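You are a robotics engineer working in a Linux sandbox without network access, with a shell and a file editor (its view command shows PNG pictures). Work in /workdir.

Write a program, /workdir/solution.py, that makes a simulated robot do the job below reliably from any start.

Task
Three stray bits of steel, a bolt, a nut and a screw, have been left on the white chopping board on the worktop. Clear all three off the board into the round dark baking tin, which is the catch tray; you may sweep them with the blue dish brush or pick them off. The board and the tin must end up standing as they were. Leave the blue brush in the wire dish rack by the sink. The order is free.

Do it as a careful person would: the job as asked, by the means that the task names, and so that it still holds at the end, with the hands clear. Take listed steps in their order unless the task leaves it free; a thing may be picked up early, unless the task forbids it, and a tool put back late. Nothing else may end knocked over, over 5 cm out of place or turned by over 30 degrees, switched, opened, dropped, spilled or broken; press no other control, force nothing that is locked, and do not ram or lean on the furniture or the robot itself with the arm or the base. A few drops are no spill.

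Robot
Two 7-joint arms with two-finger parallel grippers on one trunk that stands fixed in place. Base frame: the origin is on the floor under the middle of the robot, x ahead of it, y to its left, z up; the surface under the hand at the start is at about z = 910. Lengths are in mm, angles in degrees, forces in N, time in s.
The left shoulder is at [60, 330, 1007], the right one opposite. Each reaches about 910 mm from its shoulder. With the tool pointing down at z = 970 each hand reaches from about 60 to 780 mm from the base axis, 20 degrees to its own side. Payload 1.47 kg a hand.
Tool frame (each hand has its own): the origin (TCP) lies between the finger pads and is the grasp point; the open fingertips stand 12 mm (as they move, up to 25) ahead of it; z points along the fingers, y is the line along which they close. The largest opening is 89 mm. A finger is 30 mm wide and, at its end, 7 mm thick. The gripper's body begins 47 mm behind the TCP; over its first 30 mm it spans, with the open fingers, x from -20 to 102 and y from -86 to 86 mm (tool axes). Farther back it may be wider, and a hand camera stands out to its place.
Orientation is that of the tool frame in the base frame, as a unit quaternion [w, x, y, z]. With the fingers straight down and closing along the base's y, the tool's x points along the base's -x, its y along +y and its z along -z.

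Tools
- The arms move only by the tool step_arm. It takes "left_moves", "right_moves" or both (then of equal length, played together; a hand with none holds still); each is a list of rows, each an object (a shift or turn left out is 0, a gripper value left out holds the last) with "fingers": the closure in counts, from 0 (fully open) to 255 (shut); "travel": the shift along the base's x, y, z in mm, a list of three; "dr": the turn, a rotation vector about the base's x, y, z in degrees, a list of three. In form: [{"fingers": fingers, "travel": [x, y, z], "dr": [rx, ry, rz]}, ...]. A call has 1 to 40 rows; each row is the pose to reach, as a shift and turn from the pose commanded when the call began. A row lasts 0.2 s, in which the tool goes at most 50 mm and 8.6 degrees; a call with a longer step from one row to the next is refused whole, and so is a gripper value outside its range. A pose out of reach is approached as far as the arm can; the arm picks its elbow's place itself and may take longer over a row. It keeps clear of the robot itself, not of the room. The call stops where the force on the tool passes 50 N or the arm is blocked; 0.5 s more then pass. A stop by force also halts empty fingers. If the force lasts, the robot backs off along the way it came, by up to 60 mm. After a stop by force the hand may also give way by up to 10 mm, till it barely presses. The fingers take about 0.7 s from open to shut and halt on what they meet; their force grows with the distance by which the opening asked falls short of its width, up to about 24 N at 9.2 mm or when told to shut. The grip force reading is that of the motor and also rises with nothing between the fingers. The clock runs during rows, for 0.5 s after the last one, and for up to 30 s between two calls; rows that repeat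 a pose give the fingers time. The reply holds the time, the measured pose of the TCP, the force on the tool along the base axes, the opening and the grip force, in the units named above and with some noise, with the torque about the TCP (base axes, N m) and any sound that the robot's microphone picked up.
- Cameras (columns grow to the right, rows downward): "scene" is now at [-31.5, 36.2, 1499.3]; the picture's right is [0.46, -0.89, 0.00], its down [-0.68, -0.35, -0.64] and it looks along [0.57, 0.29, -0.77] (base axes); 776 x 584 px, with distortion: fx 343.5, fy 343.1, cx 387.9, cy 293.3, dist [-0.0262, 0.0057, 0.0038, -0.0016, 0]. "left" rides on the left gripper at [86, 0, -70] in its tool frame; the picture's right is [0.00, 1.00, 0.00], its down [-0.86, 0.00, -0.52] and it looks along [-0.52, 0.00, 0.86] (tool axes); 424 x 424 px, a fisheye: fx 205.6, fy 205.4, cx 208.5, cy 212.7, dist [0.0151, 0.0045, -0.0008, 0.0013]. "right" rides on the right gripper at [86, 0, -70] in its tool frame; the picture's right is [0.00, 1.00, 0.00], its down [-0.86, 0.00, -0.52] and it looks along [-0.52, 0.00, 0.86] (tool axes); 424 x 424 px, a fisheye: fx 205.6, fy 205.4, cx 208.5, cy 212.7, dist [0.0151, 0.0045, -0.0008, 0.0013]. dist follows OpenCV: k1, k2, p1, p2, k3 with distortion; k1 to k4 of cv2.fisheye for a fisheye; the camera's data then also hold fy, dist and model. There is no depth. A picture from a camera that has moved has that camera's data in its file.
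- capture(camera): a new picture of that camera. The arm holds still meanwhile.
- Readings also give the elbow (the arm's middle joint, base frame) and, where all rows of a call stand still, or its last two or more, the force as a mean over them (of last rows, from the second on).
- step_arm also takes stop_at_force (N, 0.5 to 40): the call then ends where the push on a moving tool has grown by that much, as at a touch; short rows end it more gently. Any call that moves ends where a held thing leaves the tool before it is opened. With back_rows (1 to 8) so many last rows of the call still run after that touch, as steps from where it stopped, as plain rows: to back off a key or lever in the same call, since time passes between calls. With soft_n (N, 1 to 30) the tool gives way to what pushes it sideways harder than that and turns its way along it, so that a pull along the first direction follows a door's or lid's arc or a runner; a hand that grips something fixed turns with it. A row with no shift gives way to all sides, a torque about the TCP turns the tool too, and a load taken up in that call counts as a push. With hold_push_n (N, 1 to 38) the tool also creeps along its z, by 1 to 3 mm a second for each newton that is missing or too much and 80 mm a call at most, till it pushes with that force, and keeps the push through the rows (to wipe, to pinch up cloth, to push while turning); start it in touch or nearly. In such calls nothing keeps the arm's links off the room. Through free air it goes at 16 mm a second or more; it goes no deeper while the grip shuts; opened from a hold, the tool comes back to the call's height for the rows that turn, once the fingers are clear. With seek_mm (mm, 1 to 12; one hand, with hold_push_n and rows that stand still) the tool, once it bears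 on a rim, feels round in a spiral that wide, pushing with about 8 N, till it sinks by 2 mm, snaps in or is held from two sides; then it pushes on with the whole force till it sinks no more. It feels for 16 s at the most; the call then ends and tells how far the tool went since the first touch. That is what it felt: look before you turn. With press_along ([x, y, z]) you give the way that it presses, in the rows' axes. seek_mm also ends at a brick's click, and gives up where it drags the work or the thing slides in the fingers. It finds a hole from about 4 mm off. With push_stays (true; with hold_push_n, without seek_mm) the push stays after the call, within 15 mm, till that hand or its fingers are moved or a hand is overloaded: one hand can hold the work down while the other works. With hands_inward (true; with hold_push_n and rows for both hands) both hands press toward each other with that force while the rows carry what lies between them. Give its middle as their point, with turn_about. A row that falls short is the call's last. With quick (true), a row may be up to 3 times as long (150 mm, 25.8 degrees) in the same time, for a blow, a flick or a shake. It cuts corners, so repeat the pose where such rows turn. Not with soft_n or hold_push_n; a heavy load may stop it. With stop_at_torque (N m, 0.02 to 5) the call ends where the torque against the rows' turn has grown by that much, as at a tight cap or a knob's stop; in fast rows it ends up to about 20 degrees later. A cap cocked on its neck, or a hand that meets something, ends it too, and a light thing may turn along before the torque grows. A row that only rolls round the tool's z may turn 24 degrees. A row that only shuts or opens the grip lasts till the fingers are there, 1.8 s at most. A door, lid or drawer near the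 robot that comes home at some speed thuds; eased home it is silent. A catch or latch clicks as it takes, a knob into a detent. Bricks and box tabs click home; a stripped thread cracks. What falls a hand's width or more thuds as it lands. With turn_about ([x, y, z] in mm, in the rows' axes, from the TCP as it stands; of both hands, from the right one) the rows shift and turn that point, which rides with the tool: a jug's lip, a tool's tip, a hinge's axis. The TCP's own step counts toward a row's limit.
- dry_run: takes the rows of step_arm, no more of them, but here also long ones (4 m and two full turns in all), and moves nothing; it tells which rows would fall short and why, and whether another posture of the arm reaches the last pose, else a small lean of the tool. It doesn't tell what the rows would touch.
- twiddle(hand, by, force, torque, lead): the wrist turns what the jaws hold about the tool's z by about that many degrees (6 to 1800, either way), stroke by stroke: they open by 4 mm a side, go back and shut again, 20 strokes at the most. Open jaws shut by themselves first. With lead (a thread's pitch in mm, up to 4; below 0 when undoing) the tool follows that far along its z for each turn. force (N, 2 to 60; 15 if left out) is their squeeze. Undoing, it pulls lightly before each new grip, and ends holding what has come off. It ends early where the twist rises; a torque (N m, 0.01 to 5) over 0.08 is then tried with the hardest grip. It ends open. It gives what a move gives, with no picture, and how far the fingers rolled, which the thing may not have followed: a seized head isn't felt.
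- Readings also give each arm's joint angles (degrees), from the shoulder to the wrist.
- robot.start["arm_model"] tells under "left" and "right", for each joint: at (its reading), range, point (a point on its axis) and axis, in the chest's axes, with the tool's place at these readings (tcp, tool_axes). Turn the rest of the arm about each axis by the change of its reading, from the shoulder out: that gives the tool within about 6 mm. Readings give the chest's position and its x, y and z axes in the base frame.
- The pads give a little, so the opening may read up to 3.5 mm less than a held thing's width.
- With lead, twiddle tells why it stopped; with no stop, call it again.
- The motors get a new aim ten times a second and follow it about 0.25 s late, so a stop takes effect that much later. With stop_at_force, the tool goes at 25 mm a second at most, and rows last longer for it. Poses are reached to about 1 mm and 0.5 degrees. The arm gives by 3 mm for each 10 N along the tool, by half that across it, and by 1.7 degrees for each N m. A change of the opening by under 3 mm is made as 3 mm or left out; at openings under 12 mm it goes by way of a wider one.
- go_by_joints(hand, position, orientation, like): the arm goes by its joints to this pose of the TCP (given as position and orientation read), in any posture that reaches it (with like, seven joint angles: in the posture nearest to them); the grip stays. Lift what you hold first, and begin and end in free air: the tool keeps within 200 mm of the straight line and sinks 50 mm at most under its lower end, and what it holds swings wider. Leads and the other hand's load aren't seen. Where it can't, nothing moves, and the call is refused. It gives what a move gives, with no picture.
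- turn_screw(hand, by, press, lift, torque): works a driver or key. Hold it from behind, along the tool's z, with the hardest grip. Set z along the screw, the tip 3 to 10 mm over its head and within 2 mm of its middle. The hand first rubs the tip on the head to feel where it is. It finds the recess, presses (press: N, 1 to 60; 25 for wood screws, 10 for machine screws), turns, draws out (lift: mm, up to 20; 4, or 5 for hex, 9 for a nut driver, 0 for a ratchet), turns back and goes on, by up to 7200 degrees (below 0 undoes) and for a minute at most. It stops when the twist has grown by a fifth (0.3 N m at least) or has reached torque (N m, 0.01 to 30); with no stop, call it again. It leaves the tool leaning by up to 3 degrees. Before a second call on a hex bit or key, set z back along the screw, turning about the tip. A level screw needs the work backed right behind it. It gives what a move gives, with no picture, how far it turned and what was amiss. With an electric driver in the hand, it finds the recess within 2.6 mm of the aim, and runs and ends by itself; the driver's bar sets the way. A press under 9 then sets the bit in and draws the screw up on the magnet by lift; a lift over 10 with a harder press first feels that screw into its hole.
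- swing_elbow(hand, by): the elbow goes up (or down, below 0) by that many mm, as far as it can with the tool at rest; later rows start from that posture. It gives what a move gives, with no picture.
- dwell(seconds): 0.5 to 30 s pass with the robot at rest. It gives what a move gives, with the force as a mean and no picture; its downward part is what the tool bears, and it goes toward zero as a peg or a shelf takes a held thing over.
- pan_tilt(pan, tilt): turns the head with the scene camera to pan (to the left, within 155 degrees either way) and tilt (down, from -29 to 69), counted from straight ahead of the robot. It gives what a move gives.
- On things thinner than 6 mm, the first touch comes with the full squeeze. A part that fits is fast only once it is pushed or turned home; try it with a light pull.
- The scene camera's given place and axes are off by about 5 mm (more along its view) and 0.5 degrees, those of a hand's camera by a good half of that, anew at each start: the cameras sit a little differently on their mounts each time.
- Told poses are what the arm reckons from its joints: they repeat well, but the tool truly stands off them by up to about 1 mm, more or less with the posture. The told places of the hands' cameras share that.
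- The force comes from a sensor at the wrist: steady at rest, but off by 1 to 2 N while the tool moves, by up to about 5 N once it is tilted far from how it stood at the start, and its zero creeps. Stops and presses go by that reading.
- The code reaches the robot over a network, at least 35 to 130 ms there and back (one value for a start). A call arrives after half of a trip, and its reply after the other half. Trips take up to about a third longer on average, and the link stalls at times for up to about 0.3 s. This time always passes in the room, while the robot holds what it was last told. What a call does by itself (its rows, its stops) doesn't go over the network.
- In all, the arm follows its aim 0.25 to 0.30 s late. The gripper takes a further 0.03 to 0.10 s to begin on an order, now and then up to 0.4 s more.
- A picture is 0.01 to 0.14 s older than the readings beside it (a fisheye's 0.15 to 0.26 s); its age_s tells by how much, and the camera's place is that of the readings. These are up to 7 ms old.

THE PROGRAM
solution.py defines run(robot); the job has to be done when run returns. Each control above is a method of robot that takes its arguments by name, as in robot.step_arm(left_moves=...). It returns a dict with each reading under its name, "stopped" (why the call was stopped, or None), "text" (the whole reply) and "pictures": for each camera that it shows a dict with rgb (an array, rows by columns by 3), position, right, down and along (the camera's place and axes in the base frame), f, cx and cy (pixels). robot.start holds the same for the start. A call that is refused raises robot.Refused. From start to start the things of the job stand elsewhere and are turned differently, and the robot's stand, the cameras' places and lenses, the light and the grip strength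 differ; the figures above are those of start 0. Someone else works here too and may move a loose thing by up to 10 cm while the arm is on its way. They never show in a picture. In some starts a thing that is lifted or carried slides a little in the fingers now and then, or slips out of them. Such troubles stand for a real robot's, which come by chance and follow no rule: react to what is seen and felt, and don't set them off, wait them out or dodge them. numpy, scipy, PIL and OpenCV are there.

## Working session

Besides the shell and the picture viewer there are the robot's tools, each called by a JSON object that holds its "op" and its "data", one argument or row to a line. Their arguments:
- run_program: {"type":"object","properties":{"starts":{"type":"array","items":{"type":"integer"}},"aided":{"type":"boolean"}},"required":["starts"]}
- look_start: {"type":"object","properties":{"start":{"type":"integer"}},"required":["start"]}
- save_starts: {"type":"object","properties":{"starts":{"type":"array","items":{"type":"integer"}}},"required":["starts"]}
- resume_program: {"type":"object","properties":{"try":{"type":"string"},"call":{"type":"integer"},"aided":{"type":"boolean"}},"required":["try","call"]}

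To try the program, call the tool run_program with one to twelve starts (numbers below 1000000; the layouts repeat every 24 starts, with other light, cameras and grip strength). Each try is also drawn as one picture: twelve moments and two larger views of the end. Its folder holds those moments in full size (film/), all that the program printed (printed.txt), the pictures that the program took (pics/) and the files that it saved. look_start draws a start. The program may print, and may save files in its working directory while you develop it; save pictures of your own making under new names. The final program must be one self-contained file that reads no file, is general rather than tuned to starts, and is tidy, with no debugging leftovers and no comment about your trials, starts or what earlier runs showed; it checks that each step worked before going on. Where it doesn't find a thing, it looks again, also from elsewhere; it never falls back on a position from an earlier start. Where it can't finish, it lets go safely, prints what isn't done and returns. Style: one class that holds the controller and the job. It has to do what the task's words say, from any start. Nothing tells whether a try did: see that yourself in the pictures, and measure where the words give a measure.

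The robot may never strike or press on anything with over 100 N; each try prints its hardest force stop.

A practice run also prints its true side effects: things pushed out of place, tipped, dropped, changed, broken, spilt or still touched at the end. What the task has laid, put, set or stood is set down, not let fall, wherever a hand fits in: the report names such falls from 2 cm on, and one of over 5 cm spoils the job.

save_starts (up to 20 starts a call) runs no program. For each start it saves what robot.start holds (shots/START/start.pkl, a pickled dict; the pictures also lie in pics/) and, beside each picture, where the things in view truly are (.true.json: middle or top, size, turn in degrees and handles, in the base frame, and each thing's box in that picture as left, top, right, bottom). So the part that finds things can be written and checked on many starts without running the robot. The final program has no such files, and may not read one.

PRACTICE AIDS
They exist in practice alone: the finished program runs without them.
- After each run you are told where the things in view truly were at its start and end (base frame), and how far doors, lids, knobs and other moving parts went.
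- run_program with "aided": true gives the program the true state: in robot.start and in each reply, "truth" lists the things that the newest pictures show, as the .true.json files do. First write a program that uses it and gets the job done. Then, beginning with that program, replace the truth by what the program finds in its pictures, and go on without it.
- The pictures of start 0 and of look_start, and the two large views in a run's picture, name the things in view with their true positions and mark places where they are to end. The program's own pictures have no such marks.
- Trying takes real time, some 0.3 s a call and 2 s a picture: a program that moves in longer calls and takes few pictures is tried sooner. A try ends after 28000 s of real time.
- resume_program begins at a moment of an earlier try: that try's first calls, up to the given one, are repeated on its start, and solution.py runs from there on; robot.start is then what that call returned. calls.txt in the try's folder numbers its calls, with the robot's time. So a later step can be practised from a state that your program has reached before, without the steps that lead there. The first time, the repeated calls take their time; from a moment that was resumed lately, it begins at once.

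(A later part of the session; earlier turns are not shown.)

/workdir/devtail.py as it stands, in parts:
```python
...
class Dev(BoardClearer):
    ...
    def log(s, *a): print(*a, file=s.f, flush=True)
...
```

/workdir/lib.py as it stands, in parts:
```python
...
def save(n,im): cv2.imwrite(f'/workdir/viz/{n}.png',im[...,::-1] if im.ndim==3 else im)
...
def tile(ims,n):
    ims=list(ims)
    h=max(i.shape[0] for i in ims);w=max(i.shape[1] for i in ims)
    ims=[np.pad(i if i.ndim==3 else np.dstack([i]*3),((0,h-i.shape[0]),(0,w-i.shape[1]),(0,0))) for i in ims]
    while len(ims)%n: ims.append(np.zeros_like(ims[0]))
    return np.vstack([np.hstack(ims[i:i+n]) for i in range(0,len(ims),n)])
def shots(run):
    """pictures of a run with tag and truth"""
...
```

{"op": "run_program", "data": {
  "starts": [55,56,57,58,59,60],
  "aided": true
}}

```text
start 55: the program ran to its end; ended at 492 s after 387 calls; force stops 1, the hardest at 50 N; side effects: dish rack was pushed out of place; dish brush was dropped, not set down; picture: runs/010_start55/film.png
truly, at the start (base frame, mm): bolt middle [600.0, 260.0, 926.0], turned -90.0 degrees; sandwich tin middle [514.0, 0.0, 933.0], turned -178.0 degrees; steel nut middle [520.0, 260.0, 924.0], turned -90.0 degrees; dish brush middle [497.0, 463.0, 930.0], turned 53.0 degrees; dish rack top [590.0, 730.0, 941.0], turned 0.0 degrees; dishwasher start button middle [404.0, 95.0, 794.0], slid to -0.0 (shut 0.0, open 3.0); dishwasher programme button middle [404.0, 151.0, 794.0], slid to -0.0 (shut 0.0, open 3.0); chopping board middle [560.0, 230.0, 915.0], turned 0.0 degrees; front left burner cap middle [565.0, -270.0, 940.0], turned -90.0 degrees; front left pan support middle [565.0, -270.0,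 938.0], turned -90.0 degrees; oven function knob middle [395.0, -230.0, 792.0], turned to 0.0 degrees (shut 0.0, open 180.0)
truly, at the end (base frame, mm): bolt middle [514.0, 38.0, 919.0], turned 111.0 degrees; sandwich tin middle [514.0, 0.0, 933.0], turned -178.0 degrees; steel nut middle [475.0, -10.0, 917.0], turned -117.0 degrees; steel screw middle [543.0, 61.0, 918.0], turned -120.0 degrees; dish brush middle [533.0, 610.0, 930.0], turned -9.0 degrees; dish rack middle [629.0, 834.0, 974.0], turned 4.0 degrees; gas hob front left knob middle [460.0, -440.0, 929.0], turned to 0.0 degrees (shut 0.0, open 160.0); gas hob back left knob middle [460.0, -506.0, 929.0], turned to 0.0 degrees (shut 0.0, open 160.0); kitchen roll middle [810.0, 426.0, 1043.0], turned -90.0 degrees; kitchen roll holder middle [825.0, 415.0, 1084.0], turned -90.0 degrees; gas hob back right knob middle [460.0, -572.0, 929.0], turned to 0.0 degrees (shut 0.0, open 160.0); front left burner cap middle [565.0, -270.0, 940.0], turned -90.0 degrees; tap lever middle [405.0, 950.0, 992.0], turned to -0.0 degrees (shut 0.0, open 60.0); front left pan support middle [565.0, -270.0, 938.0], turned -90.0 degrees; oven temperature knob middle [395.0, -405.0, 792.0], turned to 0.0 degrees (shut 0.0, open 260.0); chopping board middle [560.0, 230.0, 915.0], turned 0.0 degrees
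truly, parts that move: dishwasher start button slides from 0 (shut) to 3 (open) mm: -0 at the start, -0 to -0 on the way, -0 at the end; dishwasher programme button slides from 0 (shut) to 3 (open) mm: -0 at the start, -0 to -0 on the way, -0 at the end; oven function knob turns from 0 (shut) to 180 (open) degrees: 0 at the start, 0 to 0 on the way, 0 at the end; gas hob front left knob turns from 0 (shut) to 160 (open) degrees: 0 at the start, 0 to 0 on the way, 0 at the end; gas hob back left knob turns from 0 (shut) to 160 (open) degrees: 0 at the start, 0 to 0 on the way, 0 at the end; gas hob back right knob turns from 0 (shut) to 160 (open) degrees: 0 at the start, 0 to 0 on the way, 0 at the end; oven temperature knob turns from 0 (shut) to 260 (open) degrees: 0 at the start, 0 to 0 on the way, 0 at the end; gas hob front right knob turns from 0 (shut) to 160 (open) degrees: 0 at the start, 0 to 0 on the way, 0 at the end
Not done: the brush is not in the rack
t=492.0 pics=128 minElbow=1197 in_tin=3 | DROP bit at [554.5 166.1 995.4] | put_back t=35.9 | put_in_tin failed t=35.9 | pick_bit failed t=44.3 | DROP bit at [573.1 110.  995.1] | put_back t=92.8 | put_in_tin failed t=92.8 | pick_bit failed t=120.9 | pick_bit failed t=155.7 | pick_bit failed t=234.2 | DROP bit at [532.   20.5 994.6] | put_back t=272.6

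start 56: the program ran to its end; ended at 381 s after 289 calls; force stops 1, the hardest at 110 N; side effects: dish brush tipped; dish rack was pushed out of place; picture: runs/010_start56/film.png
truly, at the start (base frame, mm): bolt middle [445.0, 320.0, 926.0], turned -90.0 degrees; sandwich tin middle [420.0, 41.0, 933.0], turned -166.0 degrees; steel nut middle [365.0, 320.0, 924.0], turned -90.0 degrees; steel screw middle [405.0, 250.0, 925.0], turned -90.0 degrees; dish brush middle [431.0, 478.0, 930.0], turned -23.0 degrees; dish rack top [490.0, 730.0, 941.0], turned 0.0 degrees; chopping board middle [405.0, 290.0, 915.0], turned 0.0 degrees; kitchen roll middle [655.0, 486.0, 1043.0], turned -90.0 degrees; front left burner cap middle [465.0, -270.0, 940.0], turned -90.0 degrees; front left pan support middle [465.0, -270.0, 938.0], turned -90.0 degrees; dishwasher start button middle [304.0, 95.0, 794.0], slid to -0.0 (shut 0.0, open 3.0); dishwasher programme button middle [304.0, 151.0, 794.0], slid to -0.0 (shut 0.0, open 3.0); kitchen roll holder middle [670.0, 475.0, 1084.0], turned -90.0 degrees
truly, at the end (base frame, mm): bolt middle [312.0, 173.0, 915.0], turned -76.0 degrees; sandwich tin middle [420.0, 41.0, 933.0], turned -166.0 degrees; steel nut middle [422.0, 82.0, 917.0], turned -146.0 degrees; steel screw middle [384.0, 28.0, 918.0], turned -129.0 degrees; dish brush middle [506.0, 684.0, 955.0], turned -7.0 degrees; dish rack top [499.0, 676.0, 943.0], turned 0.0 degrees; dish rack middle [490.0, 740.0, 975.0], turned 0.0 degrees; gas hob front left knob middle [360.0, -440.0, 929.0], turned to 0.0 degrees (shut 0.0, open 160.0); gas hob back left knob middle [360.0, -506.0, 929.0], turned to 0.0 degrees (shut 0.0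, open 160.0); front left burner cap middle [465.0, -270.0, 940.0], turned -90.0 degrees; kitchen roll middle [655.0, 486.0, 1043.0], turned -90.0 degrees; front left pan support middle [465.0, -270.0, 938.0], turned -90.0 degrees; tap lever middle [305.0, 950.0, 992.0], turned to -0.0 degrees (shut 0.0, open 60.0); gas hob back right knob middle [360.0, -572.0, 929.0], turned to 0.0 degrees (shut 0.0, open 160.0); kitchen roll holder middle [670.0, 475.0, 1084.0], turned -90.0 degrees; gas hob front right knob middle [360.0, -638.0, 929.0], turned to 0.0 degrees (shut 0.0, open 160.0)
truly, parts that move: dishwasher start button slides from 0 (shut) to 3 (open) mm: -0 at the start, -0 to -0 on the way, -0 at the end; dishwasher programme button slides from 0 (shut) to 3 (open) mm: -0 at the start, -0 to -0 on the way, -0 at the end; gas hob front left knob turns from 0 (shut) to 160 (open) degrees: 0 at the start, 0 to 0 on the way, 0 at the end; gas hob back left knob turns from 0 (shut) to 160 (open) degrees: 0 at the start, 0 to 0 on the way, 0 at the end; gas hob back right knob turns from 0 (shut) to 160 (open) degrees: 0 at the start, 0 to 0 on the way, 0 at the end; gas hob front right knob turns from 0 (shut) to 160 (open) degrees: 0 at the start, 0 to 0 on the way, 0 at the end; oven temperature knob turns from 0 (shut) to 260 (open) degrees: 0 at the start, 0 to 0 on the way, 0 at the end; dishwasher power button slides from 0 (shut) to 3 (open) mm: -0 at the start, -0 to -0 on the way, -0 at the end
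Not done: not all three bits are in the tin
t=381.2 pics=100 minElbow=1211 in_tin=2 | DROP bit at [399.  117.2 995. ] | put_back t=37.1 | put_in_tin failed t=37.1 | DROP bit at [388.5 223.  994.6] | put_back t=85.3 | put_in_tin failed t=85.3 | pick_bit failed t=93.4 | pick_bit failed t=146.4 | pick_bit failed t=181.8 | pick_bit failed t=219.1 | DROP brush at [ 453.8  622.3 1105.5] | put_back t=291.1

start 57: the program ran to its end; ended at 391 s after 283 calls; force stops 1, the hardest at 309 N; side effects: dish brush tipped; dish rack was pushed out of place; dish brush was dropped, not set down; picture: runs/010_start57/film.png
truly, at the start (base frame, mm): bolt middle [598.0, 320.0, 926.0], turned -90.0 degrees; sandwich tin middle [497.0, -20.0, 933.0], turned -177.0 degrees; steel nut middle [518.0, 320.0, 924.0], turned -90.0 degrees; dish brush middle [469.0, 499.0, 930.0], turned -17.0 degrees; dish rack top [540.0, 730.0, 941.0], turned 0.0 degrees; dishwasher start button middle [354.0, 95.0, 794.0], slid to -0.0 (shut 0.0, open 3.0); chopping board middle [558.0, 290.0, 915.0], turned 0.0 degrees; dish rack middle [531.0, 794.0, 973.0], turned 0.0 degrees; dishwasher programme button middle [354.0, 151.0, 794.0], slid to -0.0 (shut 0.0, open 3.0); front left burner cap middle [515.0, -270.0, 940.0], turned -90.0 degrees
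truly, at the end (base frame, mm): bolt middle [501.0, 16.0, 919.0], turned -31.0 degrees; sandwich tin middle [497.0, -20.0, 933.0], turned -177.0 degrees; steel nut middle [457.0, -31.0, 917.0], turned -127.0 degrees; steel screw middle [473.0, -48.0, 918.0], turned 57.0 degrees; dish brush middle [491.0, 618.0, 923.0], turned -2.0 degrees; dish rack middle [574.0, 837.0, 974.0], turned 4.0 degrees; gas hob front left knob middle [410.0, -440.0, 929.0], turned to 0.0 degrees (shut 0.0, open 160.0); chopping board middle [558.0, 290.0, 915.0], turned 0.0 degrees; gas hob back left knob middle [410.0, -506.0, 929.0], turned to 0.0 degrees (shut 0.0, open 160.0); tap lever middle [355.0, 950.0, 992.0], turned to 0.0 degrees (shut 0.0, open 60.0); kitchen roll middle [808.0, 486.0, 1043.0], turned -90.0 degrees; front left burner cap middle [515.0, -270.0, 940.0], turned -90.0 degrees; kitchen roll holder middle [823.0, 475.0, 1084.0], turned -90.0 degrees; front left pan support middle [515.0, -270.0, 938.0], turned -90.0 degrees; gas hob back right knob middle [410.0, -572.0, 929.0], turned to 0.0 degrees (shut 0.0, open 160.0); gas hob front right knob middle [410.0, -638.0, 929.0], turned to 0.0 degrees (shut 0.0, open 160.0)
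truly, parts that move: dishwasher start button slides from 0 (shut) to 3 (open) mm: -0 at the start, -0 to -0 on the way, -0 at the end; dishwasher programme button slides from 0 (shut) to 3 (open) mm: -0 at the start, -0 to -0 on the way, -0 at the end; gas hob front left knob turns from 0 (shut) to 160 (open) degrees: 0 at the start, 0 to 0 on the way, 0 at the end; gas hob back left knob turns from 0 (shut) to 160 (open) degrees: 0 at the start, 0 to 0 on the way, 0 at the end; gas hob back right knob turns from 0 (shut) to 160 (open) degrees: 0 at the start, 0 to 0 on the way, 0 at the end; gas hob front right knob turns from 0 (shut) to 160 (open) degrees: 0 at the start, 0 to 0 on the way, 0 at the end; oven temperature knob turns from 0 (shut) to 260 (open) degrees: 0 at the start, 0 to 0 on the way, 0 at the end; oven function knob turns from 0 (shut) to 180 (open) degrees: 0 at the start, 0 to 0 on the way, 0 at the end
Not done: not all three bits are in the tin
Not done: the brush is not in the rack
t=391.3 pics=80 minElbow=1206 in_tin=2 | DROP bit at [503.8  83.  994.6] | put_back t=37.5 | put_in_tin failed t=37.5 | DROP bit at [521.7 115.5 995.5] | put_back t=85.5 | put_in_tin failed t=85.5 | DROP bit at [513.    4.8 994.5] | put_back t=142.8 | put_in_tin failed t=142.8 | DROP brush at [ 513.6  651.2 1105.3] | put_back t=212.2 | STOP t=230.7 [ 419.1  611.9 1018.6] stopped in row 4 (left hand): the force on the tool passed its limit at 309 N (the reading

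start 58: the program ran to its end; ended at 594 s after 479 calls; force stops 0; side effects: none; picture: runs/010_start58/film.png
truly, at the start (base frame, mm): bolt middle [507.0, 270.0, 926.0], turned -90.0 degrees; sandwich tin middle [470.0, -10.0, 933.0], turned 43.0 degrees; steel nut middle [427.0, 270.0, 924.0], turned -90.0 degrees; steel screw middle [467.0, 200.0, 925.0], turned -90.0 degrees; dish brush middle [497.0, 441.0, 930.0], turned -27.0 degrees; dish rack top [540.0, 680.0, 941.0], turned 0.0 degrees; dish rack middle [531.0, 744.0, 973.0], turned 0.0 degrees; chopping board middle [467.0, 240.0, 915.0], turned 0.0 degrees; kitchen roll middle [717.0, 436.0, 1043.0], turned -90.0 degrees; tap spout middle [239.0, 905.0, 1185.0], turned to 0.0 degrees (shut 0.0, open 100.0); dishwasher start button middle [354.0, 45.0, 794.0], slid to -0.0 (shut 0.0, open 3.0); dishwasher programme button middle [354.0, 101.0, 794.0], slid to -0.0 (shut 0.0, open 3.0); dishwasher power button middle [354.0, 356.0, 794.0], slid to -0.0 (shut 0.0, open 3.0); tap lever middle [355.0, 900.0, 992.0], turned to -0.0 degrees (shut 0.0, open 60.0); kitchen roll holder middle [732.0, 425.0, 1084.0], turned -90.0 degrees
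truly, at the end (base frame, mm): bolt middle [452.0, 85.0, 915.0], turned -75.0 degrees; sandwich tin middle [469.0, -10.0, 933.0], turned 43.0 degrees; steel nut middle [428.0, -23.0, 917.0], turned -118.0 degrees; steel screw middle [467.0, 27.0, 918.0], turned 50.0 degrees; dish brush middle [537.0, 687.0, 961.0], turned 1.0 degrees; dish rack top [540.0, 680.0, 941.0], turned 0.0 degrees; dish rack middle [531.0, 744.0, 973.0], turned 0.0 degrees; tap lever middle [355.0, 900.0, 992.0], turned to -0.0 degrees (shut 0.0, open 60.0); gas hob front left knob middle [410.0, -490.0, 929.0], turned to 0.0 degrees (shut 0.0, open 160.0); front left burner cap middle [515.0, -320.0, 940.0], turned -90.0 degrees; front left pan support middle [515.0, -320.0, 938.0], turned -90.0 degrees; gas hob back left knob middle [410.0, -556.0, 929.0], turned to 0.0 degrees (shut 0.0, open 160.0); kitchen roll middle [717.0, 436.0, 1043.0], turned -90.0 degrees; gas hob back right knob middle [410.0, -622.0, 929.0], turned to 0.0 degrees (shut 0.0, open 160.0); oven function knob middle [345.0, -280.0, 792.0], turned to 0.0 degrees (shut 0.0, open 180.0); kitchen roll holder middle [732.0, 425.0, 1084.0], turned -90.0 degrees
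truly, parts that move: tap spout turns from 0 (shut) to 100 (open) degrees: 0 at the start, 0 to 0 on the way, 0 at the end; dishwasher start button slides from 0 (shut) to 3 (open) mm: -0 at the start, -0 to -0 on the way, -0 at the end; dishwasher programme button slides from 0 (shut) to 3 (open) mm: -0 at the start, -0 to -0 on the way, -0 at the end; dishwasher power button slides from 0 (shut) to 3 (open) mm: -0 at the start, -0 to -0 on the way, -0 at the end; tap lever turns from 0 (shut) to 60 (open) degrees: -0 at the start, -0 to -0 on the way, -0 at the end; gas hob front left knob turns from 0 (shut) to 160 (open) degrees: 0 at the start, 0 to 0 on the way, 0 at the end; gas hob back left knob turns from 0 (shut) to 160 (open) degrees: 0 at the start, 0 to 0 on the way, 0 at the end; gas hob back right knob turns from 0 (shut) to 160 (open) degrees: 0 at the start, 0 to 0 on the way, 0 at the end
Not done: not all three bits are in the tin
t=593.7 pics=179 minElbow=1229 in_tin=2 | DROP bit at [474.2 135.3 994.7] | put_back t=35.2 | put_in_tin failed t=35.2 | DROP bit at [466.6 128.  995.1] | put_back t=80.8 | put_in_tin failed t=80.8 | pick_bit failed t=92.7 | pick_bit failed t=111.4 | pick_bit failed t=159.1 | pick_bit failed t=197.1 | pick_bit failed t=226.9 | pick_bit failed t=253.3

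start 59: the program ran to its end; ended at 241 s after 190 calls; force stops 0; side effects: dish brush tipped; dish brush was dropped, not set down; picture: runs/010_start59/film.png
truly, at the start (base frame, mm): bolt middle [557.0, 320.0, 926.0], turned -90.0 degrees; sandwich tin middle [545.0, 49.0, 933.0], turned 97.0 degrees; steel nut middle [477.0, 320.0, 924.0], turned -90.0 degrees; dish brush middle [545.0, 435.0, 930.0], turned 2.0 degrees; dish rack top [590.0, 730.0, 941.0], turned 0.0 degrees; chopping board middle [517.0, 290.0, 915.0], turned 0.0 degrees; front left burner cap middle [565.0, -270.0, 940.0], turned -90.0 degrees; front left pan support middle [565.0, -270.0, 938.0], turned -90.0 degrees; oven function knob middle [395.0, -230.0, 792.0], turned to 0.0 degrees (shut 0.0, open 180.0)
truly, at the end (base frame, mm): bolt middle [543.0, 92.0, 919.0], turned 166.0 degrees; sandwich tin middle [545.0, 49.0, 933.0], turned 97.0 degrees; steel nut middle [511.0, 37.0, 917.0], turned -99.0 degrees; steel screw middle [503.0, 109.0, 918.0], turned -48.0 degrees; dish brush middle [560.0, 718.0, 954.0], turned 10.0 degrees; dish rack top [590.0, 730.0, 941.0], turned 0.0 degrees; dish rack middle [581.0, 794.0, 973.0], turned 0.0 degrees; tap lever middle [405.0, 950.0, 992.0], turned to -0.0 degrees (shut 0.0, open 60.0); gas hob front left knob middle [460.0, -440.0, 929.0], turned to 0.0 degrees (shut 0.0, open 160.0); tap spout middle [289.0, 955.0, 1185.0], turned to 0.0 degrees (shut 0.0, open 100.0); gas hob back left knob middle [460.0, -506.0, 929.0], turned to 0.0 degrees (shut 0.0, open 160.0); gas hob back right knob middle [460.0, -572.0, 929.0], turned to 0.0 degrees (shut 0.0, open 160.0); front left burner cap middle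 [565.0, -270.0, 940.0], turned -90.0 degrees; front left pan support middle [565.0, -270.0, 938.0], turned -90.0 degrees; oven temperature knob middle [395.0, -405.0, 792.0], turned to 0.0 degrees (shut 0.0, open 260.0); oven function knob middle [395.0, -230.0, 792.0], turned to 0.0 degrees (shut 0.0, open 180.0)
truly, parts that move: oven function knob turns from 0 (shut) to 180 (open) degrees: 0 at the start, 0 to 0 on the way, 0 at the end; gas hob front left knob turns from 0 (shut) to 160 (open) degrees: 0 at the start, 0 to 0 on the way, 0 at the end; gas hob back left knob turns from 0 (shut) to 160 (open) degrees: 0 at the start, 0 to 0 on the way, 0 at the end; gas hob back right knob turns from 0 (shut) to 160 (open) degrees: 0 at the start, 0 to 0 on the way, 0 at the end; oven temperature knob turns from 0 (shut) to 260 (open) degrees: 0 at the start, 0 to 0 on the way, 0 at the end; gas hob front right knob turns from 0 (shut) to 160 (open) degrees: 0 at the start, 0 to 0 on the way, 0 at the end; oven timer knob turns from 0 (shut) to 270 (open) degrees: 0 at the start, 0 to 0 on the way, 0 at the end; tap spout turns from 0 (shut) to 100 (open) degrees: 0 at the start, 0 to 0 on the way, 0 at the end
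t=240.6 pics=59 minElbow=1228 in_tin=3 | DROP bit at [521.6 136.2 994.8] | put_back t=34.5 | put_in_tin failed t=34.5 | pick_bit failed t=75.4 | DROP bit at [507.4 153.9 994.8] | put_back t=94.0 | put_in_tin failed t=94.0 | pick_bit failed t=105.7 | pick_bit failed t=167.0 | DROP bit at [505.8 105.5 994.6] | put_back t=190.3 | put_in_tin failed t=190.3

start 60: the program ran to its end; ended at 397 s after 305 calls; force stops 0; side effects: dish brush was dropped, not set down; picture: runs/010_start60/film.png
truly, at the start (base frame, mm): bolt middle [550.0, 224.0, 926.0], turned -90.0 degrees; sandwich tin middle [617.0, -48.0, 933.0], turned -168.0 degrees; steel nut middle [470.0, 224.0, 924.0], turned -90.0 degrees; dish brush middle [543.0, 394.0, 930.0], turned -148.0 degrees; dish rack top [540.0, 680.0, 941.0], turned 0.0 degrees; chopping board middle [510.0, 194.0, 915.0], turned 0.0 degrees; dishwasher start button middle [354.0, 45.0, 794.0], slid to -0.0 (shut 0.0, open 3.0); dishwasher programme button middle [354.0, 101.0, 794.0], slid to -0.0 (shut 0.0, open 3.0)
truly, at the end (base frame, mm): bolt middle [626.0, -15.0, 919.0], turned 131.0 degrees; sandwich tin middle [617.0, -48.0, 933.0], turned -168.0 degrees; steel nut middle [579.0, -61.0, 917.0], turned -100.0 degrees; dish brush middle [530.0, 549.0, 931.0], turned 166.0 degrees; dish rack middle [551.0, 776.0, 974.0], turned 5.0 degrees; kitchen roll middle [760.0, 390.0, 1043.0], turned -90.0 degrees; kitchen roll holder middle [775.0, 379.0, 1084.0], turned -90.0 degrees; gas hob front left knob middle [410.0, -490.0, 929.0], turned to 0.0 degrees (shut 0.0, open 160.0); dishwasher power button middle [354.0, 356.0, 794.0], slid to -0.0 (shut 0.0, open 3.0); front left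 burner cap middle [515.0, -320.0, 940.0], turned -90.0 degrees; front left pan support middle [515.0, -320.0, 938.0], turned -90.0 degrees; gas hob back left knob middle [410.0, -556.0, 929.0], turned to 0.0 degrees (shut 0.0, open 160.0); chopping board middle [510.0, 194.0, 915.0], turned 0.0 degrees; tap lever middle [355.0, 900.0, 992.0], turned to -0.0 degrees (shut 0.0, open 60.0); oven function knob middle [345.0, -280.0, 792.0], turned to 0.0 degrees (shut 0.0, open 180.0); oven temperature knob middle [345.0, -455.0, 792.0], turned to 0.0 degrees (shut 0.0, open 260.0)
truly, parts that move: dishwasher start button slides from 0 (shut) to 3 (open) mm: -0 at the start, -0 to -0 on the way, -0 at the end; dishwasher programme button slides from 0 (shut) to 3 (open) mm: -0 at the start, -0 to -0 on the way, -0 at the end; gas hob front left knob turns from 0 (shut) to 160 (open) degrees: 0 at the start, 0 to 0 on the way, 0 at the end; gas hob back left knob turns from 0 (shut) to 160 (open) degrees: 0 at the start, 0 to 0 on the way, 0 at the end; gas hob back right knob turns from 0 (shut) to 160 (open) degrees: 0 at the start, 0 to 0 on the way, 0 at the end; oven function knob turns from 0 (shut) to 180 (open) degrees: 0 at the start, 0 to 0 on the way, 0 at the end; oven temperature knob turns from 0 (shut) to 260 (open) degrees: 0 at the start, 0 to 0 on the way, 0 at the end; gas hob front right knob turns from 0 (shut) to 160 (open) degrees: 0 at the start, 0 to 0 on the way, 0 at the end
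Not done: the brush is not in the rack
t=396.8 pics=89 minElbow=1161 in_tin=3 | DROP bit at [560.3 125.6 994.8] | put_back t=34.5 | put_in_tin failed t=34.5 | DROP bit at [592.   30.3 995.2] | put_back t=84.1 | put_in_tin failed t=84.1 | pick_bit failed t=95.2 | pick_bit failed t=105.4 | DROP bit at [621.6 -29.2 994.3] | put_back t=163.2 | put_in_tin failed t=163.2 | DROP brush at [ 504.8  560.4 1105.5]
```

```bash
cd /workdir && cat > brief.py <<'EOF'
import sys,re
r,t0,t1=sys.argv[1],float(sys.argv[2]),float(sys.argv[3]); t=0; mode=sys.argv[4] if len(sys.argv)>4 else ''
for l in open(f'runs/{r}/log.txt'):
    m=re.match(r'  (\d+\.\d) [lr] n',l)
    if m: t=float(m.group(1))
    if not t0<=t<=t1: continue
    l=l.rstrip()
    if m:
        if 'm' in mode or 'stopped' in l or 'reach' in l: print(re.sub(r' J \[.*?\] Ez \d+','',l).replace('stopped in row','STOP').replace('(left hand): the force on the tool','')[:125])
    elif l.startswith('  pic'):
        if 'p' in mode: print(l[:40])
    elif l.startswith(('find_board','find_tin','bits_on','look_into','put_back','NOTE put','NOTE pick','find_rack')) and 'None (' not in l[:20] and 'a' not in mode: continue
    else: print(t,re.sub(r' flo=\d+.0| \(\d.\ds\)|cen=|ang=|len=|wid=|sco=','',l).replace('find_bits_','')[:210])
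EOF
python3 brief.py 010_start55 30 240
```

```text
30.9 pick_bit -> True
34.0 NOTE DROP bit at [554.5 166.1 995.4]
35.9 put_back -> None
35.9 put_in_tin -> False
37.3    MOVED bolt [600.0, 260.0, 926.0] [563.0, 144.0, 926.0] -115.0 90
37.3    MOVED steel screw [560.0, 190.0, 925.0] [552.0, 136.0, 925.0] -115.0 180
37.3 in_tin -> []
40.9 on_board -> [{[559.2 145.4] 176.5 40.2 23.0 98.1}, {[521.9 261.5] 165.2 17.9 16.4 73.4}]
44.3    MOVED bolt [563.0, 144.0, 926.0] [620.0, 160.0, 926.0] 60.0 90
44.3 on_board -> [{[618.2 161.4] 146.2 35.9 21.4 73.6}, {[547.  140.2] 160.6 19.0 8.1 25.7}]
44.3 pick_bit -> False
48.2 on_board -> [{[521.8 260.9] 158.0 17.8 14.6 74.4}, {[620.1 162.2] 146.6 36.0 17.1 62.4}, {[552.5 139.9] 169.6 27.5 8.3 26.4}]
50.7 on_board -> [{[521. 262.] 172.3 16.1 15.7 90.9}, {[620.2 160.2] 150.3 36.7 16.5 89.0}, {[552.  140.4] 173.4 26.5 9.4 32.7}]
  56.8 l n11 [520.8, 261.5, 945.5] F [0.0, 0.4, 0.6] w 35.5 0.1 STOP 8  changed by as much as was asked; the commanded pose n
56.8 lower -> 945.5
58.2 grip -> True
59.4 pick_bit -> True
62.3    MOVED steel nut [520.0, 260.0, 924.0] [476.0, -9.0, 972.0] -117.0 0
  67.3 l n11 [476.0, -10.5, 939.3] F [0.2, 0.2, 0.5] w 14.9 28.5 STOP 8  changed by as much as was asked; the commanded pose 
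67.3 lower -> 939.3
69.6 put_in_tin -> True
71.1    MOVED steel nut [476.0, -9.0, 972.0] [475.0, -10.0, 917.0] -117.0 0
71.1 in_tin -> [{[474.1  -8.6] 144.7 15.7 14.7 155.2}]
74.9 on_board -> [{[620.1 162. ] 150.0 35.7 17.4 68.8}, {[552.1 139.9] 168.0 26.6 7.5 20.7}]
78.4 on_board -> [{[618.1 162.9] 147.4 38.0 18.3 70.2}]
  85.3 l n11 [617.4, 162.0, 945.2] F [0.0, 0.4, 0.8] w 38.9 0.2 STOP 8  changed by as much as was asked; the commanded pose n
85.3 lower -> 945.2
86.8 grip -> True
88.0 pick_bit -> True
90.9 NOTE DROP bit at [573.1 110.  995.1]
92.8 put_back -> None
92.8 put_in_tin -> False
94.4    MOVED bolt [620.0, 160.0, 926.0] [606.0, 143.0, 926.0] -49.0 90
94.4 in_tin -> [{[473.  -10.1] 175.5 14.5 15.0 141.2}]
97.9 on_board -> [{[605.6 146.7] 158.4 34.2 15.0 34.2}, {[551.1 140.1] 168.4 26.8 8.5 24.6}]
102.2 on_worktop -> [{[710.6 150.4] 52.7 9.2 5.9 24.8}]
105.6 on_worktop -> [{[710.1 150. ] 59.1 8.4 5.4 20.1}]
109.1 on_worktop -> [{[561.7 540.9] -146.1 25.2 21.9 95.7}]
113.3 on_worktop -> [{[712.2 151.9] 56.9 8.5 6.5 21.4}, {[786.9  88.4] 51.5 10.7 5.3 20.0}, {[803.   60.3] 81.9 17.1 4.2 18.8}, {[773.6 203.3] 77.4 11.5 4.2 14.9}]
117.6 on_worktop -> []
120.9 on_worktop -> [{[612.4 658.1] -176.5 46.3 4.8 49.8}, {[576.2 548.3] 111.5 10.3 5.6 27.9}, {[509.7 708. ] 94.8 9.9 4.4 18.6}]
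120.9 pick_bit -> False
124.9 on_board -> [{[606.4 146.9] 158.0 34.0 14.9 33.7}, {[551.3 140. ] 167.9 26.1 8.3 22.6}]
129.1 on_worktop -> [{[710.4 149.8] 61.1 9.2 6.0 25.9}]
132.3 on_worktop -> [{[709.8 149.7] 59.9 9.2 5.6 23.6}]
135.9 on_worktop -> [{[558.7 539.2] 47.5 37.7 19.8 84.1}, {[522.7 478.5] -155.7 6.5 6.2 21.6}]
140.2 on_worktop -> [{[712.6 153.5] 46.5 9.0 5.7 24.6}, {[788.5  90.8] 51.3 10.6 5.2 20.9}, {[804.9  62.6] 82.6 17.2 4.9 18.0}]
144.4 on_worktop -> []
148.6 on_worktop -> [{[605.6 653. ] -179.6 45.3 5.1 50.8}, {[565.  562.7] 146.7 12.5 5.7 44.7}]
  153.7 l n5 [554.1, 535.6, 953.5] F [0.1, 0.3, -0.5] w 42.5 1.8 STOP 5  changed by as much as was asked; the commanded pose 
153.7 lower -> 953.5
155.7 pick_bit -> False
158.0    MOVED dish brush [497.0, 463.0, 930.0] [500.0, 461.0, 930.0] 54.0 0
159.5 on_board -> [{[605.9 146.8] 157.7 33.7 13.9 32.1}, {[551.9 140.1] 169.4 26.2 7.6 22.2}]
163.9 on_worktop -> [{[710.5 151.1] 53.9 9.5 5.9 25.0}]
167.2 on_worktop -> [{[710.4 150.5] 60.6 8.8 5.3 19.4}]
170.7 on_worktop -> [{[560.7 539.5] 59.8 29.8 17.7 64.4}]
174.7 on_worktop -> [{[713.2 152.9] 48.0 8.3 6.3 20.0}, {[788.9  89.3] 49.3 9.9 4.3 18.2}, {[805.   60.5] 80.7 17.2 4.2 17.2}]
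178.9 on_worktop -> []
180.8 on_board -> [{[606.3 147.4] 149.9 34.5 15.0 79.7}]
  186.9 l n11 [606.4, 147.1, 945.6] F [0.2, 0.6, 0.4] w 35.5 0.1 STOP 8  changed by as much as was asked; the commanded pose 
186.9 lower -> 945.6
188.4 grip -> True
189.8 pick_bit -> True
191.2    MOVED bolt [606.0, 143.0, 926.0] [514.0, 38.0, 975.0] 32.0 91
  196.1 l n10 [513.1, 38.6, 939.5] F [-0.1, 0.6, 0.7] w 9.6 27.7 STOP 7  changed by as much as was asked; the commanded pose 
196.1 lower -> 939.5
198.3 put_in_tin -> True
199.8    MOVED bolt [514.0, 38.0, 975.0] [514.0, 38.0, 919.0] 129.0 90
199.8 in_tin -> [{[513.7  40.6] 143.9 32.8 8.3 167.8}, {[474.1  -9. ] 158.7 15.4 15.2 151.0}]
203.3 on_board -> [{[552.7 140. ] 169.1 25.7 8.0 21.9}]
207.5 on_worktop -> [{[711.4 149.3] 54.5 8.4 5.5 21.4}]
210.8 on_worktop -> [{[710.9 150.7] 53.9 8.4 5.3 19.5}]
214.2 on_worktop -> [{[563.1 541.9] 52.2 24.2 17.3 66.8}, {[523.2 478. ] -135.9 7.1 5.7 20.9}, {[550.4 519. ] 70.8 15.0 7.6 19.1}]
219.8 on_worktop -> [{[787.4  91.3] 52.5 11.1 5.4 22.9}, {[712.4 153.2] 49.7 9.6 5.4 22.4}, {[803.4  62.6] 81.4 18.0 4.8 19.7}, {[789.5  32.8] 76.8 12.3 4.0 14.0}]
223.8 on_worktop -> []
227.3 on_worktop -> [{[590.3 657.3] -178.6 48.0 5.1 72.2}, {[686.3 658.7] 173.9 18.0 4.8 24.1}, {[509.3 707.2] 95.3 9.9 5.0 17.1}]
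  232.1 l n5 [564.1, 541.6, 965.5] F [0.6, 0.4, 2.6] w 37.9 13.5 STOP 4  changed by as much as was asked; the commanded pose 
232.1 lower -> 965.5
234.2 pick_bit -> False
238.1 on_board -> [{[551.7 140.2] 168.4 25.8 7.5 20.1}]
```

```bash
cd /workdir && cat > dbg1.py <<'EOF'
from ev import *
import re
sh=shots('runs/010_start55')
def at(t):
    tt=0
    for l in open('runs/010_start55/log.txt'):
        m=re.match(r'  (\d+\.\d) [lr] n',l)
        if m: tt=float(m.group(1))
        m=re.match(r'  pic (\d+)',l)
        if m and tt>=t: return int(m.group(1))
i=at(96);j=at(107); print(i,j,[sh[k]['tag'] for k in (i,i+1,j,j+1)])
save('d1',tile([sh[k]['pic']['rgb'] for k in (i,i+1,j,j+1,at(148),at(180))],3))
EOF
python3 dbg1.py
```

```text
19 25 ['look/look_closely/bits_on_board', 'look/look_closely/bits_on_board', 'look/look_closely/bits_on_worktop', 'look/look_closely/bits_on_worktop']
```

View /workdir/viz/d1.png

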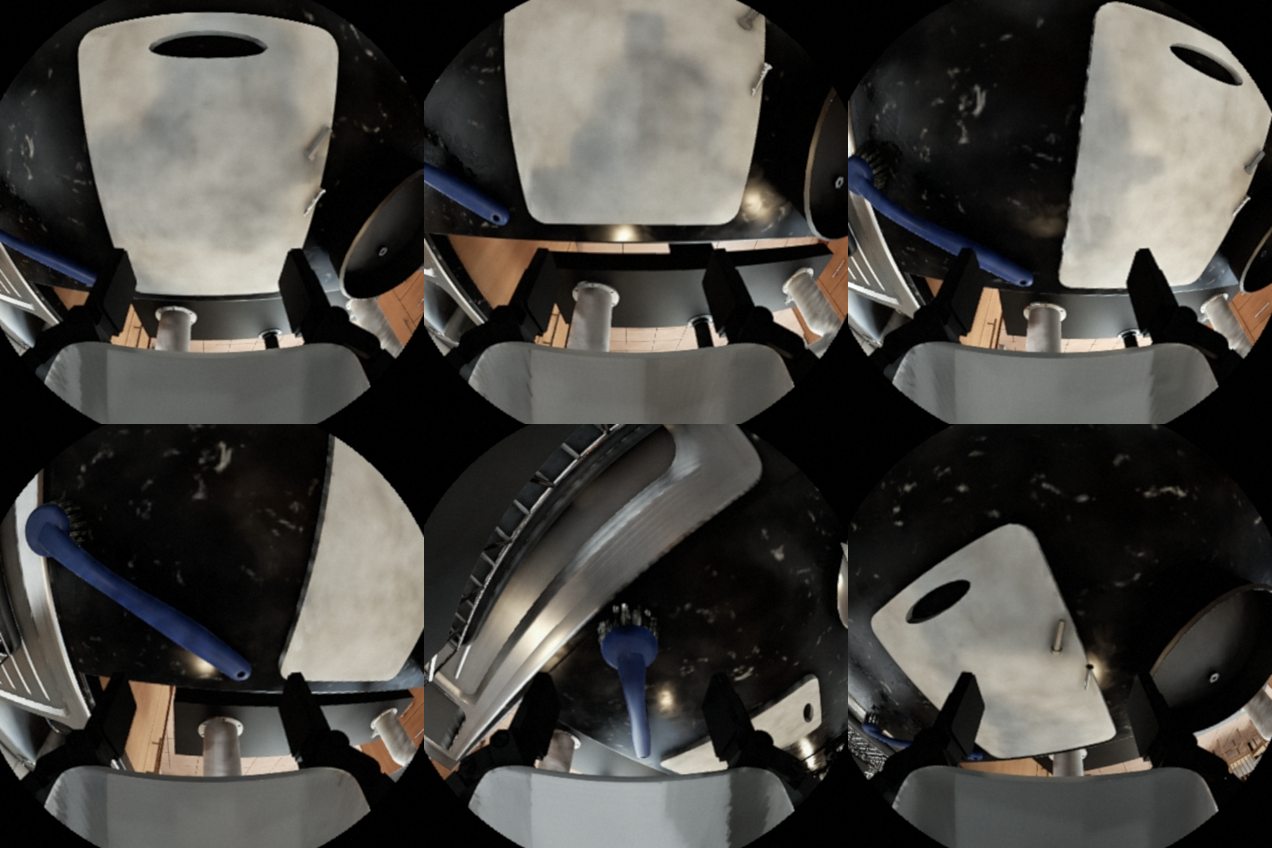

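```bash
cd /workdir && for s in 55 56 57 58 59 60; do echo == $s; grep -A400 "DROP brush" runs/010_start$s/log.txt | grep -E "DROP brush|MOVED dish brush|find_brush|NOTE STOP" | head -4 | cut -c1-170; done; python3 - <<'EOF'
import pickle
sh=pickle.load(open('runs/010_start59/shots.pkl','rb'));T=sh[-1]['truth']
for k in ('rack body','dish rack','dish brush','sandwich tin','bolt','steel nut','steel screw'): print(T[k])
EOF
python3 brief.py 010_start57 140 200 | cut -c1-200
```

```text
== 55
NOTE DROP brush at [ 558.6  634.6 1105.1]
   MOVED dish brush [498.0, 462.0, 930.0] [533.0, 610.0, 930.0] -9.0 5
find_brush -> None (0.0s)
find_brush -> {cen=[528.3 610. ] hei=931.0 ang=171.4 slo=0.00 mis=29.1} (0.1s)
== 56
NOTE DROP brush at [ 453.8  622.3 1105.5]
   MOVED dish brush [431.0, 478.0, 930.0] [424.0, 623.0, 921.0] -1.0 151
find_brush -> None (0.0s)
find_brush -> None (0.1s)
== 57
NOTE DROP brush at [ 513.6  651.2 1105.3]
   MOVED dish brush [469.0, 499.0, 930.0] [491.0, 618.0, 923.0] -2.0 123
find_brush -> None (0.0s)
find_brush -> {cen=[482.8 612.7] hei=930.2 ang=171.0 slo=0.00 mis=48.9} (0.1s)
== 58
NOTE DROP brush at [ 492.2  523.9 1105.5]
   MOVED dish brush [497.0, 441.0, 930.0] [416.0, 406.0, 929.0] -23.0 0
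find_brush -> None (0.0s)
find_brush -> {cen=[414.2 404.3] hei=931.2 ang=157.1 slo=0.00 mis=16.4} (0.1s)
== 59
NOTE DROP brush at [ 579.6  707.4 1104.6]
   MOVED dish brush [545.0, 435.0, 930.0] [560.0, 718.0, 954.0] 10.0 138
find_brush -> {cen=[535.  714.9] hei=953.4 ang=-175.4 slo=0.00 mis=44.9} (0.0s)
== 60
NOTE DROP brush at [ 504.8  560.4 1105.5]
   MOVED dish brush [543.0, 394.0, 930.0] [530.0, 549.0, 931.0] 166.0 8
find_brush -> None (0.0s)
find_brush -> None (0.1s)
{'name': 'dish rack', 'centre': [581.0, 794.0, 973.0], 'size': [377.0, 302.0, 125.0], 'yaw': 0.0, 'tilt': 1, 'foot_top_z': [908.0, 1039.0]}
{'name': 'dish rack', 'top': [590.0, 730.0, 941.0], 'size': [320.0, 136.0], 'yaw': 0.0}
{'name': 'dish brush', 'centre': [560.0, 718.0, 954.0], 'size': [250.0, 50.0, 39.0], 'yaw': 10.0, 'tilt': 138, 'foot_top_z': [908.0, 999.0], 'handles': [[495.0, 712.0, 950.0]]}
{'name': 'sandwich tin', 'centre': [545.0, 49.0, 933.0], 'size': [190.0, 185.0, 45.0], 'yaw': 97.0, 'tilt': 0, 'foot_top_z': [910.0, 955.0]}
{'name': 'bolt', 'centre': [543.0, 92.0, 919.0], 'size': [10.0, 30.0, 10.0], 'yaw': 166.0, 'tilt': 180, 'foot_top_z': [914.0, 924.0]}
{'name': 'steel nut', 'centre': [511.0, 37.0, 917.0], 'size': [15.0, 15.0, 6.0], 'yaw': -99.0, 'tilt': 0, 'foot_top_z': [914.0, 920.0]}
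{'name': 'steel screw', 'centre': [503.0, 109.0, 918.0], 'size': [7.0, 30.0, 7.0], 'yaw': -48.0, 'tilt': 0, 'foot_top_z': [914.0, 921.0]}
140.9 NOTE DROP bit at [513.    4.8 994.5]
142.8 put_back -> None
142.8 put_in_tin -> False
144.2    MOVED steel screw [528.0, 144.0, 914.0] [473.0, -48.0, 918.0] 57.0 135
144.2 in_tin -> [{[464.6 -42.8] 135.0 44.8 14.4 240.7}, {[499.3  16.2] 140.7 32.6 7.8 172.0}]
148.4 on_board -> []
154.2 on_worktop -> []
158.4 on_worktop -> []
161.9 on_worktop -> []
166.3 on_worktop -> []
170.9 on_worktop -> []
170.9 clear_board -> False (10.0s)
180.2 find_brush -> {[477.6 514.7] hei=961.3 151.9 slo=0.00 mis=44.3}
180.2 lies_in_rack -> False
185.5 find_brush -> {[465.4 497.8] hei=927.0 163.1 slo=0.00 mis=9.0}
185.5 lies_in_rack -> False
193.6 refind_brush -> {[471.9 496.5] 163.2 229.4 40.9 hei=927.0 slo=0.00}
```

```bash
cd /workdir && python3 brief.py 010_start58 33 115 | grep -v "lower ->\|grip ->\|put_\|MOVED steel nut"| cut -c1-170; echo; python3 brief.py 010_start59 33 112 | grep -v "lower ->\|grip ->\|put_"| cut -c1-170
```

```text
33.4 NOTE DROP bit at [474.2 135.3 994.7]
36.6    MOVED bolt [507.0, 270.0, 926.0] [452.0, 85.0, 915.0] -75.0 45
36.6 in_tin -> []
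40.0 on_board -> [{[428.3 266.1] 165.6 17.0 17.7 63.0}, {[464.4 198.6] -178.2 33.1 12.8 61.2}]
42.5 on_board -> [{[426.4 266.2] -163.5 21.5 20.9 77.7}, {[463.6 197.1] -177.4 33.5 13.7 65.2}]
  48.4 l n10 [425.9, 265.6, 944.4] F [-0.2, 0.1, 0.5] w 44.0 0.1 STOP 7  changed by as much as was asked; the commanded pose 
51.0 pick_bit -> True
  57.9 l n10 [428.2, -22.6, 939.1] F [0.3, 0.0, 0.5] w 14.8 25.6 STOP 7  changed by as much as was asked; the commanded pose 
61.5 in_tin -> [{[424.5 -26. ] -136.3 16.2 15.5 185.8}]
65.0 on_board -> [{[464.5 198.6] -179.9 33.0 13.0 57.8}]
67.4 on_board -> [{[464.4 194.9] -177.8 35.1 11.1 62.7}]
  73.2 l n11 [464.1, 195.0, 945.5] F [-0.1, 0.2, 0.3] w 34.4 0.4 STOP 7  changed by as much as was asked; the commanded pose 
75.7 pick_bit -> True
79.0 NOTE DROP bit at [466.6 128.  995.1]
82.2    MOVED steel screw [467.0, 200.0, 925.0] [471.0, 109.0, 914.0] 55.0 135
82.2 in_tin -> [{[423.8 -25.9] 61.3 15.2 15.6 179.8}]
85.6 on_board -> []
90.2 on_worktop -> [{[448.4  80.6] -163.8 34.1 7.6 321.9}, {[467.8 106.7] 143.5 31.8 6.5 115.0}, {[606.1  98.9] 51.5 12.1 4.8 24.8}, {[558.  70.] 55.0 7.7 5.1 19.7}]
92.7 on_worktop -> [{[606.7  89.5] 95.1 24.0 6.8 34.9}]
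92.7 pick_bit -> False
98.2 on_board -> []
103.6 on_worktop -> [{[448.4  80.5] -164.0 34.1 7.6 326.4}, {[468.3 106.3] 144.1 32.0 6.6 120.8}, {[606.4  98.1] 53.0 11.5 4.9 23.4}]
106.2    MOVED steel screw [471.0, 109.0, 914.0] [500.0, 119.0, 914.0] 62.0 135
106.2 on_worktop -> [{[605.7  91.8] 94.4 23.0 7.4 34.1}]
  109.6 l n5 [448.3, 92.2, 977.7] F [-0.8, 0.1, 1.6] w 47.6 0.1 STOP 3  changed by as much as was asked; the commanded pose n
111.4 pick_bit -> False

35.9    MOVED bolt [557.0, 320.0, 926.0] [539.0, 172.0, 915.0] 104.0 180
35.9 in_tin -> []
39.3 on_board -> [{[476.8 323.5] 158.0 19.9 16.9 83.7}, {[514.4 254.4] -178.0 36.8 12.8 78.9}]
41.7 on_board -> [{[513.9 254.1] -179.0 34.1 14.8 86.6}, {[478.1 325.4] -161.6 23.3 16.8 78.8}]
  47.6 l n10 [477.6, 324.8, 945.6] F [0.0, 0.1, 0.5] w 38.4 0.1 STOP 7  changed by as much as was asked; the commanded pose n
50.1 pick_bit -> True
52.5    MOVED steel nut [477.0, 320.0, 924.0] [511.0, 37.0, 971.0] -118.0 1
  57.1 l n10 [511.6, 37.1, 939.5] F [-0.4, -0.2, 0.6] w 14.0 28.1 STOP 7  changed by as much as was asked; the commanded pose
60.6    MOVED steel nut [511.0, 37.0, 971.0] [511.0, 37.0, 917.0] -99.0 0
60.6 in_tin -> [{[511.1  40.9] 163.9 15.7 14.7 151.0}]
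64.0 on_board -> [{[514.4 254.4] -178.2 36.9 12.8 80.0}]
66.4    MOVED steel screw [517.0, 250.0, 925.0] [471.0, 258.0, 925.0] -90.0 0
66.4 on_board -> [{[513.4 252.7] -176.8 35.2 10.6 57.5}]
  72.1 l n11 [513.1, 253.1, 946.0] F [-0.3, -0.2, 0.5] w 33.5 0.0 STOP 7  changed by as much as was asked; the commanded pose
75.4 pick_bit -> False
76.8    MOVED steel screw [471.0, 258.0, 925.0] [447.0, 262.0, 925.0] -90.0 0
78.3 on_board -> [{[441.5 267.3] -175.7 35.3 12.3 68.3}]
80.7 on_board -> [{[442.4 267.2] -172.8 35.0 12.3 89.5}]
  86.4 l n10 [442.8, 267.5, 946.2] F [-0.3, -0.2, 0.8] w 33.5 0.1 STOP 7  changed by as much as was asked; the commanded pose
89.1 pick_bit -> True
92.3 NOTE DROP bit at [507.4 153.9 994.8]
95.4 in_tin -> [{[511.4  40.6] 174.0 15.2 14.9 144.3}]
97.3    MOVED steel screw [447.0, 262.0, 925.0] [482.0, 128.0, 914.0] -49.0 0
98.8 on_board -> []
102.9 on_worktop -> [{[541.2 177.7] -166.5 32.3 13.6 290.6}, {[481.4 130.1] -139.4 31.8 4.2 102.6}]
105.7 on_worktop -> [{[702.1  87.8] 83.6 9.1 4.6 24.1}]
105.7 pick_bit -> False
110.3 on_board -> []
```

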